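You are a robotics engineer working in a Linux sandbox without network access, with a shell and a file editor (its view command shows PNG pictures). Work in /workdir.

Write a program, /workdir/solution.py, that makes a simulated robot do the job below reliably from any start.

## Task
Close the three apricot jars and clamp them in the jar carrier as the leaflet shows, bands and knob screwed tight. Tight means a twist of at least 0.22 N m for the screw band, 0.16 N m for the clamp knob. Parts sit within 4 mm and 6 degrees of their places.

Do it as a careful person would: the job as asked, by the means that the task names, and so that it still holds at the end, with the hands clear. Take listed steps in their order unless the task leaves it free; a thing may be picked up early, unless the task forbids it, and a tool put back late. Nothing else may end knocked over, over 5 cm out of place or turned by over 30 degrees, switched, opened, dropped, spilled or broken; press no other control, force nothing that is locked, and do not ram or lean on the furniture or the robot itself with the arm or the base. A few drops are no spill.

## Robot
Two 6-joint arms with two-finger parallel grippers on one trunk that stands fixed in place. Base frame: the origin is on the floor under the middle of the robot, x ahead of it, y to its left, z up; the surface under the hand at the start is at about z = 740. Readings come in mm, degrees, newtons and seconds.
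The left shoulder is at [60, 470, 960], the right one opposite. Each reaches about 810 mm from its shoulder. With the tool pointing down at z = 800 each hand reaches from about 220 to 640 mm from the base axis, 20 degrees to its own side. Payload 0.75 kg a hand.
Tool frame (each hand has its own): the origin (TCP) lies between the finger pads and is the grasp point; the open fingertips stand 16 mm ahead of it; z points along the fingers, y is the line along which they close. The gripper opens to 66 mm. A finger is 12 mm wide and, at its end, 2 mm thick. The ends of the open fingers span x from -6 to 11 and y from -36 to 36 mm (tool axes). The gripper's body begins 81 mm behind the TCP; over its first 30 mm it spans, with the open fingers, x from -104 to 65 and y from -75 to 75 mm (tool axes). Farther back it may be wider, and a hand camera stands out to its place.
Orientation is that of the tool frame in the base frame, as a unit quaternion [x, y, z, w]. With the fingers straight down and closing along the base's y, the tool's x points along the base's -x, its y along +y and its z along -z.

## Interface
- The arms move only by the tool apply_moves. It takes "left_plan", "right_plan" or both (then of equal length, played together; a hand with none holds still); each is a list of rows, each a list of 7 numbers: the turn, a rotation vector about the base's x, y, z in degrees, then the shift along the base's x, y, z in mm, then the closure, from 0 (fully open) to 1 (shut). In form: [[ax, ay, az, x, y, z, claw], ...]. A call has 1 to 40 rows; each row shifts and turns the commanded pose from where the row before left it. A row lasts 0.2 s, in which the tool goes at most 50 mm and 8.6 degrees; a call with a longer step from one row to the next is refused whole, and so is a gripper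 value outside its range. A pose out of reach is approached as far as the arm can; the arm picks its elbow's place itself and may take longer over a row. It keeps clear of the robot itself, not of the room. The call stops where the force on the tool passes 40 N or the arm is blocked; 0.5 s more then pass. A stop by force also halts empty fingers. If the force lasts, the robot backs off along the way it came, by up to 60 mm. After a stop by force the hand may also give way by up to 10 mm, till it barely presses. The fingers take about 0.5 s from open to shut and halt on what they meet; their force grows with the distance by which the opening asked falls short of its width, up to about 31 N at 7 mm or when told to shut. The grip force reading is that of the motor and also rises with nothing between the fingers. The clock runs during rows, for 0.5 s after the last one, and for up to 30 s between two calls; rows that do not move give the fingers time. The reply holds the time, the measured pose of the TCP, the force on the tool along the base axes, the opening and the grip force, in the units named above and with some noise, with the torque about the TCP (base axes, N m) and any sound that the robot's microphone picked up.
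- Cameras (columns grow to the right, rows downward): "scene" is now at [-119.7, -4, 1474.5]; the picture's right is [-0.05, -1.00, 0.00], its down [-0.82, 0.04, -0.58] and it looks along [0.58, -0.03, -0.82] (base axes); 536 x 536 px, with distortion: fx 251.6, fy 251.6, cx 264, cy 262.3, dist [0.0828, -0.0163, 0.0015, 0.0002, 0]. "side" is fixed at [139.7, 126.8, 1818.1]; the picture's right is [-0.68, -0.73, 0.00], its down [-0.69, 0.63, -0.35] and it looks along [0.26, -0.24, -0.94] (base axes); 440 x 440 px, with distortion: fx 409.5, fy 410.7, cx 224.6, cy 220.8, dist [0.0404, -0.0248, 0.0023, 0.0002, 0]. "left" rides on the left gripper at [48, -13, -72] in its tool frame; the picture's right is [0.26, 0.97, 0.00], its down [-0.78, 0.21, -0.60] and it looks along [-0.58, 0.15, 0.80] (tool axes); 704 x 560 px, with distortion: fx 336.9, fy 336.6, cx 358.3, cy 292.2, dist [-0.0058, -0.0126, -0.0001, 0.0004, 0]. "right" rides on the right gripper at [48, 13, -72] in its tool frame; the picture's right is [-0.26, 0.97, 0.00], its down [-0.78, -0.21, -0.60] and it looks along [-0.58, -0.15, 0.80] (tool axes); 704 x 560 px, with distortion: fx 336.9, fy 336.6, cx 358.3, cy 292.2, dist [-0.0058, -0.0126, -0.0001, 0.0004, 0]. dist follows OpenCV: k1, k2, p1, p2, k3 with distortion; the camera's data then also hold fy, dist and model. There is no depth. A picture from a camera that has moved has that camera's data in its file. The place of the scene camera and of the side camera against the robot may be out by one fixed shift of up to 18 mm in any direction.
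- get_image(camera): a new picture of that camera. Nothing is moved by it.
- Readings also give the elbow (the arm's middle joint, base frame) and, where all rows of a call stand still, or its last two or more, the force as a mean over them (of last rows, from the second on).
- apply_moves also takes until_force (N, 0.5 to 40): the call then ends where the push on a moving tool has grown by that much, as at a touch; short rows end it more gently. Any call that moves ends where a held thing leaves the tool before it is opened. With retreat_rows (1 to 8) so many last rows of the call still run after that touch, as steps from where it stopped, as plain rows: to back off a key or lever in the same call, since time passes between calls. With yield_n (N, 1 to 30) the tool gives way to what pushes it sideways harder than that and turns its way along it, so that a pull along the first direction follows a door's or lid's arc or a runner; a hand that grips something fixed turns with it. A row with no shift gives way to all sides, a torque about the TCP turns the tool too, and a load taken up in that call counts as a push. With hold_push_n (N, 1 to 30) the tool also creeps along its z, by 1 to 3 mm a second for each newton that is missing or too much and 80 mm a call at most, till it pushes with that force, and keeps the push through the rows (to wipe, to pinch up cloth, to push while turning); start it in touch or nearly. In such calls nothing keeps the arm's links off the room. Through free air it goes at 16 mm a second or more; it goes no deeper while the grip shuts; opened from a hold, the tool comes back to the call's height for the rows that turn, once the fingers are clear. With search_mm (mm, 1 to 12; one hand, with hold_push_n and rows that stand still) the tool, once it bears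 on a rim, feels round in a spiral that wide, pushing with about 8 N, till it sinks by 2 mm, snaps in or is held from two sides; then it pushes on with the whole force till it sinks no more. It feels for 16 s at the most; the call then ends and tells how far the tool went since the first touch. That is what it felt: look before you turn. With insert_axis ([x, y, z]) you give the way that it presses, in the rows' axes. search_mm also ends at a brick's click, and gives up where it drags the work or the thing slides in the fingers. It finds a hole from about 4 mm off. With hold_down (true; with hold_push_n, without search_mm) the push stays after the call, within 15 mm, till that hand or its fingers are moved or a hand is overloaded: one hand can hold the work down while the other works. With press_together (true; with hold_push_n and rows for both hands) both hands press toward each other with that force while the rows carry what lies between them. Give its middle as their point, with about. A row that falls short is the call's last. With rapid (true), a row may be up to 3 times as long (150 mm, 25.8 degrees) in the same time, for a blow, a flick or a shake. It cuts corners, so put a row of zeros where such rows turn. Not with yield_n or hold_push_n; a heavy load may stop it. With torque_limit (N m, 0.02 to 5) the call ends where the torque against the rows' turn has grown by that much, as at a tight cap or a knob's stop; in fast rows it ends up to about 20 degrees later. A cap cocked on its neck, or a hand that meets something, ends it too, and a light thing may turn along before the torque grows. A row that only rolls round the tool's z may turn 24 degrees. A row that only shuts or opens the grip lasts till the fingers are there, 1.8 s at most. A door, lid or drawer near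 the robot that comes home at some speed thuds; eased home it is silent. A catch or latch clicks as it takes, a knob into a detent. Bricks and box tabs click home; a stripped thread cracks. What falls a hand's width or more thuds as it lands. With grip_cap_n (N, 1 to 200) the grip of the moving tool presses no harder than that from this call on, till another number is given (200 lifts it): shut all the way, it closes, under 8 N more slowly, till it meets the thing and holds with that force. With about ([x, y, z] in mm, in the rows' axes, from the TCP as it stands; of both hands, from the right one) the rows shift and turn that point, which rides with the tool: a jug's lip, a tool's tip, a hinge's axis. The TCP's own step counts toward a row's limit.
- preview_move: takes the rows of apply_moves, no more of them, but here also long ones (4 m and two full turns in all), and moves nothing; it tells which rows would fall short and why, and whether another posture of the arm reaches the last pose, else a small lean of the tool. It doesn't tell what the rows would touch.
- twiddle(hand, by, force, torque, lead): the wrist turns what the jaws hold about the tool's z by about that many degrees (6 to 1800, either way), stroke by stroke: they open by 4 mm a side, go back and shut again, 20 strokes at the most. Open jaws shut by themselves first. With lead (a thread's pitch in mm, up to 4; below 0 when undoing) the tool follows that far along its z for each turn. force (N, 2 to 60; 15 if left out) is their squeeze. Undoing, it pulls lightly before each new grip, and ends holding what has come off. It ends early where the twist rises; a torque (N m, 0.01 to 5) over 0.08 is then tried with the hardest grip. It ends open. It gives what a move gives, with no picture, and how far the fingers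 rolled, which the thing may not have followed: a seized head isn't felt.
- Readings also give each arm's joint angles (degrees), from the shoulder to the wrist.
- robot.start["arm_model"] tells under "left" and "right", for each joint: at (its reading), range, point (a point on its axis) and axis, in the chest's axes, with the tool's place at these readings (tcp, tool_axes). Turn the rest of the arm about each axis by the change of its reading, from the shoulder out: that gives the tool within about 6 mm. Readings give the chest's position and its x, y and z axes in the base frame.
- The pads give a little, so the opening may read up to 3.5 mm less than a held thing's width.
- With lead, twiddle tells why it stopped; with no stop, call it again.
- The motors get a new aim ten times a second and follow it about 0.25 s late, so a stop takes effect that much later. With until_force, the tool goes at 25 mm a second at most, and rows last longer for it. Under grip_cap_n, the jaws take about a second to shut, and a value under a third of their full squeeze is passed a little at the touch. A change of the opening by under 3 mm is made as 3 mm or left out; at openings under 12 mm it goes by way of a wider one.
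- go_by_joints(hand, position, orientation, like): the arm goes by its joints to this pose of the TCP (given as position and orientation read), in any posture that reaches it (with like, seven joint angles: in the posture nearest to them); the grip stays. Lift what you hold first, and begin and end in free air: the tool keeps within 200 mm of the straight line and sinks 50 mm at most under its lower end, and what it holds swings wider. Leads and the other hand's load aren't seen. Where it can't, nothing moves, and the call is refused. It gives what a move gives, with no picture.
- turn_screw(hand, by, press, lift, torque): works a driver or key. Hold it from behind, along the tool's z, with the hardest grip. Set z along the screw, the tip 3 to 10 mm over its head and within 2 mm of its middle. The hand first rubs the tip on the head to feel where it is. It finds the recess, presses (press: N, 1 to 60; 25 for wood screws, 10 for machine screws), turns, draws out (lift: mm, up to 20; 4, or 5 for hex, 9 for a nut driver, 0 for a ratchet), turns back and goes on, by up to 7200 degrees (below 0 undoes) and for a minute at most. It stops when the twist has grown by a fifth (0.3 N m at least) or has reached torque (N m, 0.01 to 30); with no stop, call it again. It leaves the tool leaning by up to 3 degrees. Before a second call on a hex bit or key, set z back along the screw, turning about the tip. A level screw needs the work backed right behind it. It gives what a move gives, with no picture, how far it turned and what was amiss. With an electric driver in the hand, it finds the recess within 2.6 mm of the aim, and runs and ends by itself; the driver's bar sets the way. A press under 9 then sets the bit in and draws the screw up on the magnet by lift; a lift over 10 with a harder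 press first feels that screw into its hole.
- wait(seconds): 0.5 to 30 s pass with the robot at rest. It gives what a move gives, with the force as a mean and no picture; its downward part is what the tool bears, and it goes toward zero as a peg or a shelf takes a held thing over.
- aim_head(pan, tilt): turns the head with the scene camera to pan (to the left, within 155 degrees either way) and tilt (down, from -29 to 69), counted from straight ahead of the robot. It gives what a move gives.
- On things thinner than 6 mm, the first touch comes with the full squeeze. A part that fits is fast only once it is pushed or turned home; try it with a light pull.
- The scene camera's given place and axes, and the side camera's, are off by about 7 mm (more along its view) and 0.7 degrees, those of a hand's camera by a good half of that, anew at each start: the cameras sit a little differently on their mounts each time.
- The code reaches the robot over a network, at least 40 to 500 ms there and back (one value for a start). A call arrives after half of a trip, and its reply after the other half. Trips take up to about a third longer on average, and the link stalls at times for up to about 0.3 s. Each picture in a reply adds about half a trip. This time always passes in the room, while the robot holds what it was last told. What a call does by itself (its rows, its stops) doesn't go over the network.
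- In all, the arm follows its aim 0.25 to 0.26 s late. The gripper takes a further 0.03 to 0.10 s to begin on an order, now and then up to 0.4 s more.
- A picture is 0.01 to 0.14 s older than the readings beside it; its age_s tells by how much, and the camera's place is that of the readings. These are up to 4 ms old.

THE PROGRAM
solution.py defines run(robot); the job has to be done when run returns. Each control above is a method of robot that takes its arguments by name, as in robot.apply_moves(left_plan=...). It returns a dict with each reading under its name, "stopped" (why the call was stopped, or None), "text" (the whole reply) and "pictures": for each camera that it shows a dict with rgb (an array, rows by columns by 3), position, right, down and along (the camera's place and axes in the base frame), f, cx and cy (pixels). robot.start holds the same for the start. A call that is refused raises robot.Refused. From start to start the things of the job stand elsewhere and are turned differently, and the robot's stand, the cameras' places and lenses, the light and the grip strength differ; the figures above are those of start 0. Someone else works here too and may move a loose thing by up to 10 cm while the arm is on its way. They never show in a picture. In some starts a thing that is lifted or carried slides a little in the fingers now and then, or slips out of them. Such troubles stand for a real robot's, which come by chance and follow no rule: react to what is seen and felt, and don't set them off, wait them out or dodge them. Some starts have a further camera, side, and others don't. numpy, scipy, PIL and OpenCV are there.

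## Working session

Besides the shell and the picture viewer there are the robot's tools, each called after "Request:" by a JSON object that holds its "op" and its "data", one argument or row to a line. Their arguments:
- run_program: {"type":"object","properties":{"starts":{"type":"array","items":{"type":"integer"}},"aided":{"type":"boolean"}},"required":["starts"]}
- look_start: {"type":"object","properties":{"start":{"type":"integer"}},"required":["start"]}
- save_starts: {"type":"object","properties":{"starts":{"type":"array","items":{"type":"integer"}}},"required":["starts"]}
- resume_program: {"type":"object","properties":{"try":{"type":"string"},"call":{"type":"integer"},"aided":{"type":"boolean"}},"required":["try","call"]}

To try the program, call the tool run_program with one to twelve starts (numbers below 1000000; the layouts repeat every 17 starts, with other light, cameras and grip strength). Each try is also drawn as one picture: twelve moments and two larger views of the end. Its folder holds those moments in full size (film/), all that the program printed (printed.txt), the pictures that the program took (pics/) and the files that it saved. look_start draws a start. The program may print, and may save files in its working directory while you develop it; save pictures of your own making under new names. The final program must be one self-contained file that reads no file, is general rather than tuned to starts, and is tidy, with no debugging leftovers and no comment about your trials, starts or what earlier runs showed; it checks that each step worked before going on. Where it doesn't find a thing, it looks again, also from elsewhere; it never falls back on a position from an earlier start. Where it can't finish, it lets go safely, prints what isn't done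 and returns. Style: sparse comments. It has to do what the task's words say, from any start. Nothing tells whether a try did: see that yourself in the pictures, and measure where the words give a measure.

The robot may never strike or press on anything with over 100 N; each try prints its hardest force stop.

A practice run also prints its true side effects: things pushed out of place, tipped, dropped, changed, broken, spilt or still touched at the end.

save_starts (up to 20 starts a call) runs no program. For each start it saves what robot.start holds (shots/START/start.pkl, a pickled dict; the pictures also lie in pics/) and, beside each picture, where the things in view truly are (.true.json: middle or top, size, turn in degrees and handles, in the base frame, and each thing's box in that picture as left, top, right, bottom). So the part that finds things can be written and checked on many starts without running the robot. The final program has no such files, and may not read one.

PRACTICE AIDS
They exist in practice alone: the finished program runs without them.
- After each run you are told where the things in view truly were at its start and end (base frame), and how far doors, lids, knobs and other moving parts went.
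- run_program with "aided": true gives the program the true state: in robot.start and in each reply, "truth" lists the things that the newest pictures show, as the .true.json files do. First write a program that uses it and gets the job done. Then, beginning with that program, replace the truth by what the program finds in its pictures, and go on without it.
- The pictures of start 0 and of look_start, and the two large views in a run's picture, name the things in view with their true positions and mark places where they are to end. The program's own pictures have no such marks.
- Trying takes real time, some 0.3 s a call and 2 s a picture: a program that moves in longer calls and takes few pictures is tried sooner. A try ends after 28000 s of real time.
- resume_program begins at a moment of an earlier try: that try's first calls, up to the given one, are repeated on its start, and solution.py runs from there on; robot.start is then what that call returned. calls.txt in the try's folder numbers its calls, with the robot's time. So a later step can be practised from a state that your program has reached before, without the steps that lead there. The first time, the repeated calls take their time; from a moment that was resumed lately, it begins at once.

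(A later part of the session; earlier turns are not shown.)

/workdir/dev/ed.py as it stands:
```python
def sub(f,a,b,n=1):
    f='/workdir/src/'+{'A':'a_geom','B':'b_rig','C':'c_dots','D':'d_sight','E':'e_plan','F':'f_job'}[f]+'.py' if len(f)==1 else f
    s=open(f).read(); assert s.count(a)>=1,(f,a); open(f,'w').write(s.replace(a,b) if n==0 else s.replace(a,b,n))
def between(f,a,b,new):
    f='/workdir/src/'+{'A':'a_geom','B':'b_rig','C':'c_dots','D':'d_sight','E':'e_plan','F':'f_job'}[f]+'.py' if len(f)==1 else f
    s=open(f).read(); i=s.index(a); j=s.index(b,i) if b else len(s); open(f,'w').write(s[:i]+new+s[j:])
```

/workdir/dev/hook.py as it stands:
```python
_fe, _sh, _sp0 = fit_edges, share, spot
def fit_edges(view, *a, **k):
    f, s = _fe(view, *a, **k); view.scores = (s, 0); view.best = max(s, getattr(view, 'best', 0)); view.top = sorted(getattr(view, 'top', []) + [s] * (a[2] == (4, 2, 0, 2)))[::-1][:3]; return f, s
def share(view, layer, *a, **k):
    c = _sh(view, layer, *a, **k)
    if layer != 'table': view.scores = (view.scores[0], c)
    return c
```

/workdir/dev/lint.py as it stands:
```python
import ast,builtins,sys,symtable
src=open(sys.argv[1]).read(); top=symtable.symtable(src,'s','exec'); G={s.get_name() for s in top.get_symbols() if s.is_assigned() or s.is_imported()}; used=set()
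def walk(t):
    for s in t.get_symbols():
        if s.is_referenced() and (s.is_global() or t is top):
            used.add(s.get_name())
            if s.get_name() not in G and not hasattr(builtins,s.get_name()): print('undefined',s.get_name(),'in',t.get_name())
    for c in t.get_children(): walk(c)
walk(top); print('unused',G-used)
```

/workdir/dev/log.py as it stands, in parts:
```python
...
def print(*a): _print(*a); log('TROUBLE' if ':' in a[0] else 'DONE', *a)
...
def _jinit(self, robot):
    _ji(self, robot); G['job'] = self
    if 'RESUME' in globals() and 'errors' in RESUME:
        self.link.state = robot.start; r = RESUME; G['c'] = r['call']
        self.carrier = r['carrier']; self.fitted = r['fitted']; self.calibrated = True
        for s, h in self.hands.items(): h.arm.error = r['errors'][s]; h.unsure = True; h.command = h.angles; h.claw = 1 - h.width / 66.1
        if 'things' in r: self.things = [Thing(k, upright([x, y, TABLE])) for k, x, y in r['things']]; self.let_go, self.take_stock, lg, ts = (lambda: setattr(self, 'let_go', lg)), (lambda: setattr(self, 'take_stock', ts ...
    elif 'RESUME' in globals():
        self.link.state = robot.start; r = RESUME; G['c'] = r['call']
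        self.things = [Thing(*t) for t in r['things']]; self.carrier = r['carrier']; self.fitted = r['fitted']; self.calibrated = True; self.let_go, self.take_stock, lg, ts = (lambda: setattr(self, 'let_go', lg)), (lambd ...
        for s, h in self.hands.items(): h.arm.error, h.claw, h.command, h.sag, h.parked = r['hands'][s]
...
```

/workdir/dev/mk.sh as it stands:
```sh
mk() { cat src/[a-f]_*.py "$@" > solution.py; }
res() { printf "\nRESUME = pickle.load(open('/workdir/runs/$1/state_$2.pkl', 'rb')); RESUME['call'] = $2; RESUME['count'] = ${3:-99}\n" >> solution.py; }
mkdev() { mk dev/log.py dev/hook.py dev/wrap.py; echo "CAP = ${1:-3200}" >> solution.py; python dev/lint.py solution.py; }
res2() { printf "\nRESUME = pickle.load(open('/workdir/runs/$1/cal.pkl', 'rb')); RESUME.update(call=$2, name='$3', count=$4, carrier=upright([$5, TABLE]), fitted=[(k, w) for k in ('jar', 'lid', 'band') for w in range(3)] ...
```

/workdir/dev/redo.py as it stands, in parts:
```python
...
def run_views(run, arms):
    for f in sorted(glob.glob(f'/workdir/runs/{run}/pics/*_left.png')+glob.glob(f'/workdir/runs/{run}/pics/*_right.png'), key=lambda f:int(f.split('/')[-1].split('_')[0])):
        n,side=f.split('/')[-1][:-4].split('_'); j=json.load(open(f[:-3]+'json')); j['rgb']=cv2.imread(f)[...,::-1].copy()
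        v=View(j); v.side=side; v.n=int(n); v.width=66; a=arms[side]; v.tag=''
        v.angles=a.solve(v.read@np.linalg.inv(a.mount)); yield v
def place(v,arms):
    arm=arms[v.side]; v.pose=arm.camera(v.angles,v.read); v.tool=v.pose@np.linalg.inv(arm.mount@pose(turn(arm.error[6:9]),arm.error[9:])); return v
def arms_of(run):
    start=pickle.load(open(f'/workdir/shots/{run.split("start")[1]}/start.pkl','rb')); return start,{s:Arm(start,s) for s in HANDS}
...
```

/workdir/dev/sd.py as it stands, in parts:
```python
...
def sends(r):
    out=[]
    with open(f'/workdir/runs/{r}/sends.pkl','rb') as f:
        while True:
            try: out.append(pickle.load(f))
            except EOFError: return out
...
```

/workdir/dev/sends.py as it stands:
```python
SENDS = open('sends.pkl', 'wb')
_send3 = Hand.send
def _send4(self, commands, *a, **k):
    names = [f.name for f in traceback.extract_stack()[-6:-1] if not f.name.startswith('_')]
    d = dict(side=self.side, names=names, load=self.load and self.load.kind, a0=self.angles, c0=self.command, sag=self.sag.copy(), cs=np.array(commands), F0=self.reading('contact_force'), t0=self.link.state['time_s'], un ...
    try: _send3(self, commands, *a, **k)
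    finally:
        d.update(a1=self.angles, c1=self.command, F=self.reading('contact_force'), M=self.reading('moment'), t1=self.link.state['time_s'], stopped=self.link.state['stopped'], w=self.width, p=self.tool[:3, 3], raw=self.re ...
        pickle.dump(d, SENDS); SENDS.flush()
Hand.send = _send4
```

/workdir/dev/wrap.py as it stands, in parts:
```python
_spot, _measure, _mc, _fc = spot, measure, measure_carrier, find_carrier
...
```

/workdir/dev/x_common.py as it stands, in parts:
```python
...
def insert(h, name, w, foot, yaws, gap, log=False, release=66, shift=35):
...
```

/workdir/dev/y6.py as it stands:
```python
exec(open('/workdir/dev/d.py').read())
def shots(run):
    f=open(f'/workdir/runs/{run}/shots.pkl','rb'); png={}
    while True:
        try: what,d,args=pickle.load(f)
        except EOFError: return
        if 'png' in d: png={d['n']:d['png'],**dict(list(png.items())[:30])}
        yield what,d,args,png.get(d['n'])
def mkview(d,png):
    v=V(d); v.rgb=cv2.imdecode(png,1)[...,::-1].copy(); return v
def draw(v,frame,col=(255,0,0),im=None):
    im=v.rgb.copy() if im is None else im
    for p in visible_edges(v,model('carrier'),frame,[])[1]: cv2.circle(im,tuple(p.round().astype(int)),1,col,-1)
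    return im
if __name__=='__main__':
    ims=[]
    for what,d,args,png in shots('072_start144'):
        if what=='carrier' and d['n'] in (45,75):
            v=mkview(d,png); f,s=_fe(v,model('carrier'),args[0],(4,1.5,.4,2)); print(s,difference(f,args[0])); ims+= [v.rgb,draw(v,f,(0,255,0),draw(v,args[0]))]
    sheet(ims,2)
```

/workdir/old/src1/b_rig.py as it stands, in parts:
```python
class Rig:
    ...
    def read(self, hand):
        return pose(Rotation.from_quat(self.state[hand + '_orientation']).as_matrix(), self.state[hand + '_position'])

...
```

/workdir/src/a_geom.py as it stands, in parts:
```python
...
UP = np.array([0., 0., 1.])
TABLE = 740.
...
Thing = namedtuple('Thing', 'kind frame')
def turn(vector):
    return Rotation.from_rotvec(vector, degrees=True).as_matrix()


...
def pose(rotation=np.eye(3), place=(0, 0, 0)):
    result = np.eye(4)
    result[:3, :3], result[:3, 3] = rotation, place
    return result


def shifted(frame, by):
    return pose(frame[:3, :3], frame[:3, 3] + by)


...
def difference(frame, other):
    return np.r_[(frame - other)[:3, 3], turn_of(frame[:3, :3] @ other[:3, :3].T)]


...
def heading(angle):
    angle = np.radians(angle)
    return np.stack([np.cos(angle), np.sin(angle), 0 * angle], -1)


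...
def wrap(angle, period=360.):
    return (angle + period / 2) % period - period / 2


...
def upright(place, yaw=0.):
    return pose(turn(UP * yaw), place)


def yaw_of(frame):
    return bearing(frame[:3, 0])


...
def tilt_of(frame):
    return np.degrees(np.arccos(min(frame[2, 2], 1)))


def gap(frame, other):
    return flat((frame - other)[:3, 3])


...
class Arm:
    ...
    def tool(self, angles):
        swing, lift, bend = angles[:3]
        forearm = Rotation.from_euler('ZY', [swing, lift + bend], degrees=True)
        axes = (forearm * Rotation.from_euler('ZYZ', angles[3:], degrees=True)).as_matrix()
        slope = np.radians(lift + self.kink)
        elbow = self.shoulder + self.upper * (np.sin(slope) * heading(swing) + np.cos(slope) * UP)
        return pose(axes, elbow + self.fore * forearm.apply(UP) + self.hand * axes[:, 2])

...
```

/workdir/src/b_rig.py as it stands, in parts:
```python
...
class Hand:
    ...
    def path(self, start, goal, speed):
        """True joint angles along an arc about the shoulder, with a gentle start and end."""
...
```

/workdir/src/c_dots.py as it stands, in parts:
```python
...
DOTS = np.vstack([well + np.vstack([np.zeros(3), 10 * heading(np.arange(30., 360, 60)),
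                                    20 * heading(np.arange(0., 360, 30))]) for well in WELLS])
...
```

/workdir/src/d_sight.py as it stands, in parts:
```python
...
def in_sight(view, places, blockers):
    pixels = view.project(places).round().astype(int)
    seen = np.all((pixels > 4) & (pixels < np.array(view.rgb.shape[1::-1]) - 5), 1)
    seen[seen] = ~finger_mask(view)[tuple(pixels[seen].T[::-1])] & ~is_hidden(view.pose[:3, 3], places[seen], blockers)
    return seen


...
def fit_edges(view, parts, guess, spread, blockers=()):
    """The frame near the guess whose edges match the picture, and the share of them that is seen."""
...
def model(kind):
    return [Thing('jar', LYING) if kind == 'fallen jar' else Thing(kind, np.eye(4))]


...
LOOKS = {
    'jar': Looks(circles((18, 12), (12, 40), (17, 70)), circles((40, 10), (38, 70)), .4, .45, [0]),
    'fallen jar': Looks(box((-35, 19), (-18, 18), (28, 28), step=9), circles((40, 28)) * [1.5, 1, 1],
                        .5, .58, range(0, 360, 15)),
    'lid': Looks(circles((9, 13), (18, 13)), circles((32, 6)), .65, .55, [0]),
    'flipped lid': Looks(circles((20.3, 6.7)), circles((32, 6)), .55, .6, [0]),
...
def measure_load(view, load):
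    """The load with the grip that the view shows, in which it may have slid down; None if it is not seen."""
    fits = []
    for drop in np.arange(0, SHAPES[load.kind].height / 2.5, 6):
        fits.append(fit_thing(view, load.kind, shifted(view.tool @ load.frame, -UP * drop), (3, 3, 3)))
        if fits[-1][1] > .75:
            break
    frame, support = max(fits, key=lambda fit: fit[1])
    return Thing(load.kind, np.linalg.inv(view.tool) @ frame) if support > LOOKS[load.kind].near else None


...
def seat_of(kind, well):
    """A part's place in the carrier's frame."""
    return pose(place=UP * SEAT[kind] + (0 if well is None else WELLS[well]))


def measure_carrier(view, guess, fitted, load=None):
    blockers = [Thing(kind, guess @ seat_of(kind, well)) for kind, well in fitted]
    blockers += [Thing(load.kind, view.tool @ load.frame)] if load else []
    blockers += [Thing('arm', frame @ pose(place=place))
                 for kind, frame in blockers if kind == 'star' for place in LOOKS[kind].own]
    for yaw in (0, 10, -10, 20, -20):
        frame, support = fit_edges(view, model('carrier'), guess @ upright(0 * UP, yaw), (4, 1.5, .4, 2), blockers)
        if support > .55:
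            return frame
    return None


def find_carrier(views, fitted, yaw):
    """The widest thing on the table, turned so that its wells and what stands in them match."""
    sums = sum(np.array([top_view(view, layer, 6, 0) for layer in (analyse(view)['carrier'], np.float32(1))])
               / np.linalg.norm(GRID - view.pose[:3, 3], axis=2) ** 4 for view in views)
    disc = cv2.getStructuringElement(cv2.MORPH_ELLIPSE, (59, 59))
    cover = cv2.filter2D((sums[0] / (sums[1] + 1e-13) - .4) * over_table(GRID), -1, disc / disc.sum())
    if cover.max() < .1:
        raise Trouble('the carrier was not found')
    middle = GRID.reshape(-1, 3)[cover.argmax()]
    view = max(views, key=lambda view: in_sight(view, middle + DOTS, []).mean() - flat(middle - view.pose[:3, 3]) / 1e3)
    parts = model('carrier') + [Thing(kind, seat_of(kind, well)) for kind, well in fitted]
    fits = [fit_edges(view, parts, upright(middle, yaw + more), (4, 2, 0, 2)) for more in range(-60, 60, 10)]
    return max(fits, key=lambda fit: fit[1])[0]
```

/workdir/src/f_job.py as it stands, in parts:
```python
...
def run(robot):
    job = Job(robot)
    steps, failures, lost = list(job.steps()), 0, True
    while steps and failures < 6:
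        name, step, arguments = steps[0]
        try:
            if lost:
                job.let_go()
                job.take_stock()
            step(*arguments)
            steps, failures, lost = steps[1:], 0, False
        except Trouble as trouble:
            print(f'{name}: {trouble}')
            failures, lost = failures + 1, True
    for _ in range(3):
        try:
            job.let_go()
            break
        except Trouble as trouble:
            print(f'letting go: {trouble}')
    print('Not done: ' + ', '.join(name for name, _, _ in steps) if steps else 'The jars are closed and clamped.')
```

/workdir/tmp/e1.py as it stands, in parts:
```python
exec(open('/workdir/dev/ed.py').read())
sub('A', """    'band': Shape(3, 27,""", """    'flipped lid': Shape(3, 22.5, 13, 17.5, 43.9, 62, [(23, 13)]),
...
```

View /workdir/tmp/m.png

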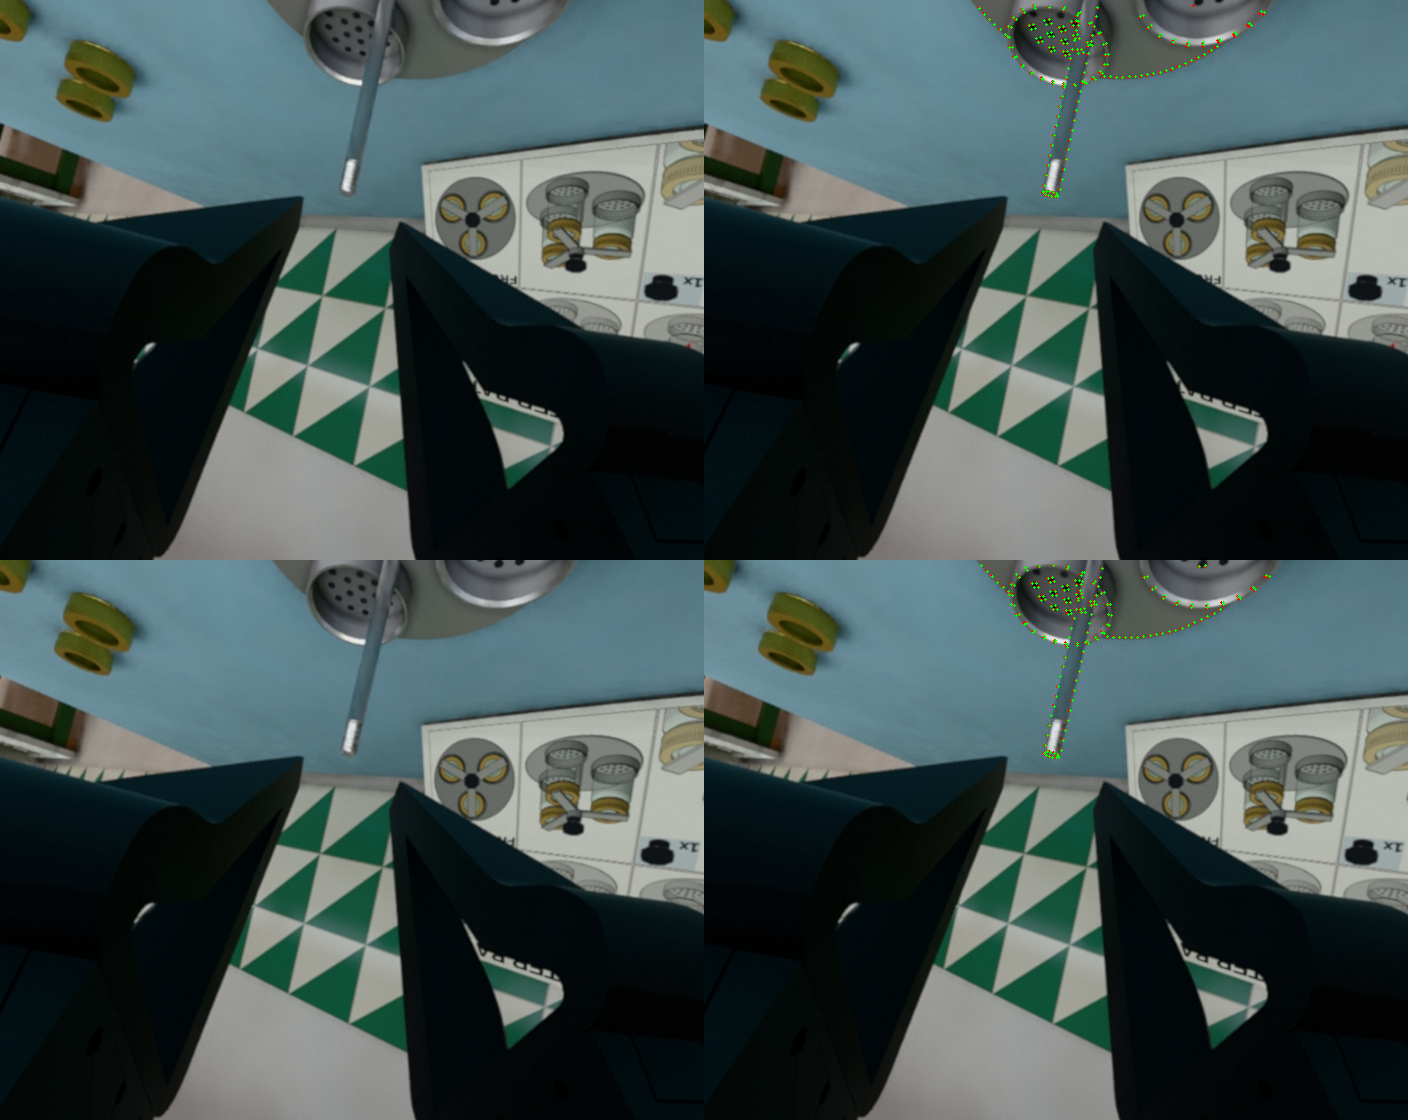

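```bash
cd /workdir; nproc; cat > dev/y7.py <<'EOF'
exec(open('/workdir/dev/y6.py').read().split("if __name__")[0])
import os
from multiprocessing import Pool
cv2.setNumThreads(1)
def job(run):
    out=[]; rng=np.random.default_rng(0); k=0
    for what,d,args,png in shots(run):
        if what!='carrier' or png is None: continue
        guess,fitted,load=args; k+=1
        grab='carry_carrier' in d['tag']
        if not grab and k%8: continue
        v=mkview(d,png); fitted=[tuple(f) for f in fitted]; load=load and Thing(*load)
        def fit(g):
            b=[Thing(kind,g@seat_of(kind,w)) for kind,w in fitted]+([Thing(load.kind,v.tool@load.frame)] if load else [])
            b+=[Thing('arm',fr@pose(place=p)) for kind,fr in b if kind=='star' for p in LOOKS[kind].own]
            return _fe(v,model('carrier'),g,(4,1.5,.4,2),b)
        f,s=fit(guess); W=[]
        for i in range(10 if grab else 4):
            g=shifted(f,rng.uniform(14,60)*heading(rng.uniform(0,360))*(i%2))@upright(0*UP,rng.uniform(12,108) if i%2==0 else rng.uniform(-20,20))
            f2,s2=fit(g)
            if gap(f2,f)>3 or abs(wrap(yaw_of(f2)-yaw_of(f),120))>3: W.append((s2,gap(f2,f),abs(wrap(yaw_of(f2)-yaw_of(f),120))))
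        out.append((run,d['n'],grab,len(fitted),tilt_of(d['tool']@pose(turn([180,0,0]))),s,max(W,default=(0,0,0))))
    return out
runs=[r.split('/')[-1] for r in sorted(glob.glob('/workdir/runs/06[05]_*')+glob.glob('/workdir/runs/056_*')+glob.glob('/workdir/runs/072_*')) if os.path.exists(r+'/shots.pkl')]
with Pool(min(os.cpu_count(),8)) as p: R=sum(p.map(job,runs),[])
pickle.dump(R,open('/workdir/tmp/y7.pkl','wb'))
for g in (1,0):
    X=[r for r in R if r[2]==g]; print('grab' if g else 'other',len(X))
    print(' right',[(round(r[5]*100),round(r[4]),r[3]) for r in sorted(X,key=lambda r:r[5])[:12]])
    print(' wrong',[(round(r[6][0]*100),round(r[5]*100),round(r[6][1]),round(r[6][2]),round(r[4]),r[3]) for r in sorted(X,key=lambda r:-r[6][0])[:12]])
EOF
time python dev/y7.py
```

```text
2
grab 42
 right [(56, 52, 0), (59, 52, 0), (59, 48, 0), (61, 42, 0), (61, 52, 0), (63, 52, 0), (63, 42, 0), (64, 42, 0), (66, 52, 0), (66, 52, 0), (66, 48, 0), (67, 52, 0)]
 wrong [(63, 67, 3, 2, 52, 0), (50, 66, 1, 15, 52, 0), (47, 69, 1, 14, 52, 0), (45, 68, 0, 11, 42, 0), (45, 61, 3, 16, 52, 0), (45, 63, 3, 8, 52, 0), (45, 72, 1, 10, 42, 0), (45, 72, 1, 10, 42, 0), (45, 66, 2, 8, 48, 0), (45, 64, 0, 8, 42, 0), (44, 71, 1, 14, 52, 0), (43, 68, 4, 9, 48, 0)]
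other 210
 right [(55, 0, 11), (57, 0, 11), (67, 1, 8), (73, 0, 9), (74, 0, 9), (74, 0, 11), (74, 0, 9), (74, 0, 9), (74, 0, 9), (75, 0, 11), (75, 0, 9), (76, 0, 9)]
 wrong [(65, 76, 0, 18, 0, 9), (65, 84, 0, 6, 0, 6), (62, 81, 0, 22, 1, 8), (62, 76, 0, 19, 0, 9), (59, 85, 0, 9, 0, 5), (57, 83, 0, 10, 1, 5), (55, 85, 0, 12, 0, 10), (54, 86, 0, 14, 2, 10), (53, 91, 0, 16, 0, 11), (52, 85, 0, 10, 0, 11), (52, 83, 0, 19, 1, 1), (52, 81, 0, 25, 1, 6)]
real	0m44.014s
user	1m18.565s
sys	0m0.698s
```

```bash
cd /workdir; sed -i 's/if gap(f2,f)>3 or abs(wrap(yaw_of(f2)-yaw_of(f),120))>3:/if gap(f2,f)>4:/; s/rng.uniform(14,60)\*heading(rng.uniform(0,360))\*(i%2)/rng.uniform(12,90)*heading(rng.uniform(0,360))/; s/rng.uniform(12,108) if i%2==0 else rng.uniform(-20,20)/rng.uniform(-60,60)/; s/range(10 if grab else 4)/range(30 if grab else 8)/' dev/y7.py; time python dev/y7.py
```

```text
grab 42
 right [(56, 52, 0), (59, 52, 0), (59, 48, 0), (61, 42, 0), (61, 52, 0), (63, 52, 0), (63, 42, 0), (64, 42, 0), (66, 52, 0), (66, 52, 0), (66, 48, 0), (67, 52, 0)]
 wrong [(63, 66, 65, 44, 52, 0), (60, 59, 78, 40, 52, 0), (55, 76, 52, 60, 42, 0), (52, 78, 74, 29, 35, 0), (52, 79, 74, 30, 35, 0), (51, 76, 52, 60, 15, 0), (49, 77, 52, 60, 15, 0), (46, 75, 52, 60, 15, 0), (45, 67, 51, 60, 42, 0), (44, 63, 62, 44, 52, 0), (44, 66, 11, 17, 52, 0), (43, 73, 75, 29, 42, 0)]
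other 210
 right [(55, 0, 11), (57, 0, 11), (67, 1, 8), (73, 0, 9), (74, 0, 9), (74, 0, 11), (74, 0, 9), (74, 0, 9), (74, 0, 9), (75, 0, 11), (75, 0, 9), (76, 0, 9)]
 wrong [(55, 86, 64, 44, 0, 8), (51, 98, 77, 25, 0, 4), (47, 92, 77, 25, 0, 4), (46, 84, 77, 25, 0, 4), (45, 84, 77, 25, 0, 4), (44, 89, 77, 25, 0, 4), (41, 85, 27, 30, 0, 2), (37, 95, 77, 25, 1, 3), (37, 84, 64, 51, 0, 4), (36, 83, 91, 38, 0, 9), (36, 85, 6, 8, 1, 7), (35, 89, 26, 29, 0, 3)]
real	1m27.088s
user	2m37.286s
sys	0m0.363s
```

Request:
{"op": "save_starts", "data": {
  "starts": [144]
}}

```text
shots/144: start.pkl, pics/000_scene.true.json, pics/000_right.true.json, pics/000_left.true.json, pics/000_side.true.json
```

```bash
cd /workdir; python - <<'EOF'
exec(open('dev/ed.py').read())
sub('D',"""    for yaw in (0, 10, -10, 20, -20):
        frame, support = fit_edges(view, model('carrier'), guess @ upright(0 * UP, yaw), (4, 1.5, .4, 2), blockers)
        if support > .55:
            return frame
    return None
""","""    fits = []
    for yaw in (0, 10, -10, 20, -20):
        fits.append(fit_edges(view, model('carrier'), guess @ upright(0 * UP, yaw), (4, 1.5, .4, 2), blockers))
        if fits[-1][1] > .7:
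            break
    frame, support = max(fits, key=lambda fit: fit[1])
    return frame if support > .48 else None
""")
EOF
python dev/redo.py 071_start144; awk '{print $1,$2,$4}' runs/071_start144/calls.txt | sed -n 28,72p | tr '\n' ';'
```

```text
[(182, 198, 8, array([657.2,  32.5])), (239, 255, 8, array([657.3,  32.1])), (295, 311, 8, array([657.5,  32.5]))]
[661.5  38.9 740. ] -170.4398332230333 [array([-0.1,  0. , -0. ,  0.4, -0.6, -3.6,  0.1,  0.4, -0.2,  3. ,  4.5,  0.5]), array([ 0.7,  0.2, -0. , -1.5, -0.3,  0.4, -0.1, -0. ,  0. ,  0.3,  0.2,  1.6])]
28 38.8 apply_moves;29 38.9 get_image;30 41.1 apply_moves;31 41.2 get_image;32 44.5 apply_moves;33 44.6 get_image;34 46.9 apply_moves;35 47.0 get_image;36 49.2 apply_moves;37 49.3 get_image;38 52.5 go_by_joints;39 56.0 apply_moves;40 56.1 get_image;41 58.2 apply_moves;42 58.3 get_image;43 61.4 apply_moves;44 61.5 get_image;45 63.4 apply_moves;46 63.5 get_image;47 65.2 apply_moves;48 65.3 get_image;49 67.8 apply_moves;50 67.9 get_image;51 70.4 apply_moves;52 70.5 get_image;53 72.7 go_by_joints;54 78.3 apply_moves;55 78.4 get_image;56 80.9 apply_moves;57 81.0 get_image;58 82.5 apply_moves;59 82.6 get_image;60 85.0 apply_moves;61 85.1 get_image;62 87.4 apply_moves;63 87.5 get_image;64 88.9 apply_moves;65 89.0 get_image;66 91.3 apply_moves;67 91.4 get_image;68 102.2 go_by_joints;69 103.5 apply_moves;70 106.6 apply_moves;71 106.7 get_image;72 108.9 apply_moves;
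```

```bash
cd /workdir; cat > dev/y3.py <<'EOF'
import sys; sys.argv=['x']
exec(open('/workdir/dev/redo.py').read().split("if __name__")[0])
run='071_start144'; start,arms=arms_of(run); cal=pickle.load(open(f'/workdir/runs/{run}/cal.pkl','rb'))
for s in arms: arms[s].error=cal['errors'][s]
for v in run_views(run,arms):
    if v.n>200: break
    place(v,arms); o=[]
    for p in ([594,31],[660,38]):
        if in_sight(v,np.r_[p,TABLE]+DOTS,[]).mean()>.5: o.append(round(_fe(v,model('carrier'),upright([*p,TABLE],-171),(4,1.5,.4,2))[1],2))
        else: o.append(None)
    if any(o): print(v.n,v.side[0],[x and float(x) for x in o],end='; ')
EOF
python dev/y3.py; echo; ls runs/071_start144/pics | grep png | head -70 | tr '\n' ' '; grep -n get_image runs/071_start144/calls.txt | cut -d' ' -f1,2 | cut -d: -f2 | head -66 | tr '\n' ';'
```

```text
0 l [0.64, 0.16]; 18 l [0.64, 0.11]; 23 l [0.65, 0.09]; 25 l [0.6, 0.16]; 38 r [0.65, 0.06]; 43 r [None, 0.05]; 45 r [0.58, 0.14]; 49 l [0.11, 0.64]; 52 l [0.13, 0.64]; 54 l [0.11, 0.65]; 57 l [0.08, 0.67]; 59 l [0.11, 0.61]; 61 l [0.09, 0.66]; 64 l [0.11, 0.64]; 68 r [0.11, 0.68]; 70 r [0.1, 0.65]; 72 r [0.11, 0.64]; 75 r [0.1, 0.6]; 77 r [0.12, 0.63]; 79 r [0.09, 0.62]; 82 r [0.09, 0.59]; 87 l [0.13, 0.65]; 90 l [0.15, 0.61]; 96 l [0.15, 0.54]; 98 l [0.16, 0.52]; 100 l [0.17, 0.5]; 117 r [0.08, None]; 125 r [0.09, 0.27]; 128 r [0.19, 0.45]; 130 r [0.19, 0.48]; 152 l [None, 0.55]; 154 l [0.1, 0.61]; 159 l [0.11, 0.64]; 161 l [0.14, 0.59]; 172 r [0.09, 0.52]; 178 r [0.2, 0.59]; 182 l [0.12, 0.69]; 184 l [0.12, 0.7]; 186 l [0.11, 0.67]; 188 l [0.1, 0.65]; 191 l [0.11, 0.62]; 193 l [0.12, 0.64]; 195 l [0.09, 0.63]; 198 r [0.11, 0.63]; 
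000_left.png 000_right.png 000_scene.png 000_side.png 011_left.png 013_left.png 016_left.png 018_left.png 021_left.png 023_left.png 025_left.png 030_right.png 033_right.png 035_right.png 038_right.png 040_right.png 043_right.png 045_right.png 049_left.png 052_left.png 054_left.png 057_left.png 059_left.png 061_left.png 064_left.png 068_right.png 070_right.png 072_right.png 075_right.png 077_right.png 079_right.png 082_right.png 087_left.png 090_left.png 096_left.png 098_left.png 100_left.png 117_right.png 120_right.png 125_right.png 128_right.png 130_right.png 147_left.png 150_left.png 152_left.png 154_left.png 156_left.png 159_left.png 161_left.png 165_right.png 167_right.png 170_right.png 172_right.png 174_right.png 176_right.png 178_right.png 182_left.png 184_left.png 186_left.png 188_left.png 191_left.png 193_left.png 195_left.png 198_right.png 205_left.png 207_left.png 209_left.png 212_left.png 214_left.png 216_left.png 9 11.7;11 14.2;13 17.4;15 19.8;17 23.1;19 25.5;21 27.8;25 33.3;27 35.9;29 38.9;31 41.2;33 44.6;35 47.0;37 49.3;40 56.1;42 58.3;44 61.5;46 63.5;48 65.3;50 67.9;52 70.5;55 78.4;57 81.0;59 82.6;61 85.1;63 87.5;65 89.0;67 91.4;71 106.7;73 109.0;78 117.3;80 119.1;82 122.3;96 145.4;98 148.0;103 155.7;105 159.5;107 162.6;122 185.0;124 187.7;126 190.6;128 193.0;130 196.5;132 198.9;134 201.2;138 206.4;140 209.0;142 212.0;144 214.3;146 217.7;148 220.1;150 222.4;153 229.1;155 231.7;157 233.3;159 235.7;161 238.2;163 240.2;165 241.8;168 247.7;174 264.9;176 267.5;178 270.4;180 272.8;182 276.4;184 278.7;
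```

```bash
cd /workdir; . dev/mk.sh; mk; python dev/lint.py solution.py; mk dev/log.py dev/hook.py dev/wrap.py dev/sends.py; sed -i "s/failures < 6/failures < 3/; s/self.fitted = r\['fitted'\]; self.calibrated = True\$/self.fitted = r['fitted']; self.calibrated = False/" solution.py; grep -c "calibrated = False" solution.py; res2 071_start144 40 'setting up the carrier' 1 '660, 38' 0 "RESUME['errors'] = {s: np.zeros(12) for s in HANDS}"
```

```text
unused {'run', '_'}
2
```

Request:
{"op": "resume_program", "data": {
  "try": "071_start144",
  "call": 40
}}

```text
start 144: the program ran to its end; ended at 414 s after 227 calls; force stops 0; side effects: none; picture: runs/074_start144/film.png
truly, at the start (base frame, mm): jar carrier middle [593.0, 33.0, 806.0], turned -142.0 degrees; apricot jar middle [314.0, 398.0, 785.0], turned -154.0 degrees; sealing lid middle [428.0, -4.0, 746.0], turned 1.0 degrees; apricot jar middle [489.0, 201.0, 785.0], turned -90.0 degrees; sealing lid middle [414.0, 86.0, 746.0], turned 103.0 degrees; apricot jar middle [422.0, 407.0, 785.0], turned 135.0 degrees; sealing lid middle [400.0, -127.0, 746.0], turned 38.0 degrees; clamp star middle [641.0, 268.0, 748.0], turned -180.0 degrees; screw band middle [611.0, -371.0, 750.0], turned 139.0 degrees; screw band middle [503.0, -281.0, 750.0], turned 162.0 degrees; screw band middle [587.0, -274.0, 750.0], turned -175.0 degrees; clamp knob middle [415.0, -269.0, 754.0], turned -139.0 degrees
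truly, at the end (base frame, mm): jar carrier middle [303.0, 1.0, 806.0], turned 150.0 degrees; apricot jar middle [314.0, 398.0, 785.0], turned -154.0 degrees; sealing lid middle [294.0, -268.0, 747.0], turned -11.0 degrees; apricot jar middle [455.0, 248.0, 785.0], turned -87.0 degrees; sealing lid middle [414.0, 86.0, 746.0], turned 103.0 degrees; apricot jar middle [422.0, 407.0, 785.0], turned 135.0 degrees; sealing lid middle [400.0, -127.0, 746.0], turned 38.0 degrees; clamp star middle [641.0, 268.0, 748.0], turned -180.0 degrees; screw band middle [611.0, -371.0, 750.0], turned 139.0 degrees; screw band middle [503.0, -281.0, 750.0], turned 162.0 degrees; screw band middle [587.0, -274.0, 750.0], turned -175.0 degrees; clamp knob middle [415.0, -269.0, 754.0], turned -139.0 degrees
The jars are closed and clamped.
```

```bash
cd /workdir; grep -v " m " runs/074_start144/out.txt | cut -c1-170; python - <<EOF
import sys; sys.path.insert(0,'dev')
from sd import *
np.set_printoptions(precision=1,floatmode='fixed')
k=0
for d in sends('074_start144'):
    if ('seize' in d['names'] and d['p'][0]>600 or d['load']=='carrier') and k<16: k+=1; print('%.0f %s %-13s'%(d['t1'],d['side'][0],'/'.join(d['names'][-2:])[-13:]),d['p'],'F',d['F'].round().astype(int))
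EOF
```

```text
107 #14 found [640.5  32.5] -55 [[58.  57.1 39.4]]
140 #26 cal [12] [662.1  37.2] -170.6
140 #26 stock l(431,-4) l(418,83) l(404,-126) s(644,284) b(590,-276) b(505,-279) b(616,-373) j(426,408) j(318,399) k(418,-269) j(492,200)
140 #26 setting up the carrier call 105
236 #38 c station_carrier/carry_carrier/grab [ 0.1 -0.6  0.6  0.1 -0.2  0.3] 36
323 #52 found [308.3   0.7] 43 [[80.  79.3 39.8]]
367 #66 cal [12, 13] [305.   -1.1] -76.9
367 #66 stock l(416,84) b(588,-276) l(296,-268) b(503,-280) s(642,282) l(402,-127) j(425,407) b(612,-372) k(415,-269) j(317,400) j(456,247)
383 #68 c station_carrier/turn_carrier/grab [-0.1  0.2 -0.2  0.2  0.3  0.1] 88
410 #69 c <lambda>/station_carrier/inspect [-0.2  0.5 -0.3  0.3  0.2  0.2] 87
414 #69 DONE The jars are closed and clamped.
414 #69 end cpu 30 MB 237
239 l seize/move    [ 656.3   41.5  894.2] F [-17  11   0]
241 l seize/move    [ 657.6   41.3  860.1] F [-2  2  3]
242 l settle/nudge  [ 656.8   41.0  859.3] F [ 0 -1 -6]
244 l settle/nudge  [ 656.9   40.5  861.0] F [ 7 -4 -7]
246 l seize/grip    [ 657.7   41.6  861.6] F [ 6 -5 -1]
250 l _carrier/move [ 535.1  130.5  861.4] F [11 -9 -4]
253 l rise/move     [ 534.3  133.4  964.0] F [  3  -2 -13]
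259 l travel/move   [ 302.3    6.3  885.3] F [ 1 -2  1]
260 l uch_down/move [ 302.2    6.2  880.1] F [ 1 -1  1]
262 l lower/nudge   [ 302.6    6.5  876.4] F [-1  4  0]
263 l lower/nudge   [ 302.6    5.6  872.1] F [ 0  2  1]
265 l lower/nudge   [ 302.7    5.9  867.7] F [ 0  3  0]
267 l lower/nudge   [ 302.7    5.6  864.7] F [ 0  2  1]
268 l lower/nudge   [ 302.1    5.3  862.9] F [-2  5  3]
270 l lower/nudge   [ 302.9    4.8  862.7] F [-2  4  1]
272 l lower/nudge   [ 302.5    4.2  861.9] F [-2  8  5]
```

```bash
cd /workdir; cat > dev/y8.py <<'EOF'
exec(open('/workdir/dev/y6.py').read().split("if __name__")[0])
import os
from multiprocessing import Pool
cv2.setNumThreads(1)
src=open('/workdir/old/src_071/d_sight.py').read(); exec(src[src.index('def measure_carrier'):src.index('def find_carrier')].replace('measure_carrier','old_mc'))
def job(run):
    out=[]
    for what,d,args,png in shots(run):
        if what!='carrier' or png is None: continue
        guess,fitted,load=args; v=mkview(d,png); fitted=[tuple(f) for f in fitted]; load=load and Thing(*load)
        b=_mc(v,guess,fitted,load); best=v.best; a=old_mc(v,guess,fitted,load)
        if (a is None)!=(b is None) or a is not None and np.abs(difference(a,b)).max()>.5 or best<.58: print(run,d['n'],d['tag'][-30:],round(best,2),None if a is None else difference(a,guess),None if b is None else difference(b,guess))
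        out.append(1)
    return len(out)
runs=[r.split('/')[-1] for r in sorted(glob.glob('/workdir/runs/06[05]_*')+glob.glob('/workdir/runs/056_*')+glob.glob('/workdir/runs/07[24]_*')) if os.path.exists(r+'/shots.pkl')]
with Pool(2) as p: print(sum(p.map(job,runs)))
EOF
time python dev/y8.py
```

```text
multiprocessing.pool.RemoteTraceback: 
"""
Traceback (most recent call last):
  File "/workdir/dev/y8.py", line 11, in job
    b=_mc(v,guess,fitted,load); best=v.best; a=old_mc(v,guess,fitted,load)
      ^^^
NameError: name '_mc' is not defined
"""

The above exception was the direct cause of the following exception:

Traceback (most recent call last):
  File "/workdir/dev/y8.py", line 16, in <module>
    with Pool(2) as p: print(sum(p.map(job,runs)))
                                 ~~~~~^^^^^^^^^^
NameError: name '_mc' is not defined

real	0m0.464s
user	0m0.559s
sys	0m0.105s
```

```bash
cd /workdir; sed -i 's/b=_mc(/b=measure_carrier(/' dev/y8.py; time python dev/y8.py
```

```text
056_start81 219 fit/find_in_carrier/inspect 0.71 [-6.4 -4.   0.2 -0.2  0.1  4.4] [-5.9 -3.9  0.4 -0.1  0.3  9. ]
056_start82 191 fit/find_in_carrier/inspect 0.64 [-5.8 -4.9 -1.  -0.1  0.1  4.9] [-5.3 -4.7 -0.7 -0.1  0.2  9.3]
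056_start90 194 fit/find_in_carrier/inspect 0.74 [-4.3 -3.7  0.7 -0.2  0.1  2.5] [-5.  -4.9 -0.   0.   0.   5. ]
060_start100 67 <lambda>/fit/inspect 0.06 None None
065_start121 61 ambda>/station_carrier/inspect 0.12 None None
056_start87 222 fit/find_in_carrier/inspect 0.7 [-4.9 -2.9  0.7 -0.2  0.1  2.9] [-4.2 -2.6  0.9 -0.1  0.3  7.9]
072_start144 45 ion_carrier/carry_carrier/grab 0.56 [-0.4  0.5  0.1 -0.1  0.   0.3] [-0.4  0.5  0.1 -0.1  0.   0.3]
074_start144 38 ion_carrier/carry_carrier/grab 0.52 None [ 0.2 -0.7  0.5  0.1 -0.1  0.3]
1743
real	2m14.690s
user	4m0.693s
sys	0m1.053s
```

```bash
cd /workdir; . dev/mk.sh; mk; mkdir -p old/src_075; cp src/*.py old/src_075/; python dev/lint.py solution.py; awk 'length>120' solution.py | wc -l; grep -c "RESUME\|pickle\|open(" solution.py; diff <(cat old/src_071/[a-f]_*.py) solution.py
```

```text
unused {'_', 'run'}
0
0
944a945
>     fits = []
946,949c947,951
<         frame, support = fit_edges(view, model('carrier'), guess @ upright(0 * UP, yaw), (4, 1.5, .4, 2), blockers)
<         if support > .55:
<             return frame
<     return None
---
>         fits.append(fit_edges(view, model('carrier'), guess @ upright(0 * UP, yaw), (4, 1.5, .4, 2), blockers))
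>         if fits[-1][1] > .7:
>             break
>     frame, support = max(fits, key=lambda fit: fit[1])
>     return frame if support > .48 else None
1027c1029
<     return [(straight + swing, lean, abs(swing) * (.1 if lean else .015) + abs(lean) * .05 + 4 * (lean != 0))
---
>     ways = [(straight + swing, lean, abs(swing) * (.1 if lean else .015) + abs(lean) * .05 + 4 * (lean != 0))
1028a1031,1033
>     if any(leans) and SHAPES[thing.kind].grip > 60:    # a tall thing that stands far out
>         ways.append((straight, 58, 35))
>     return ways
```

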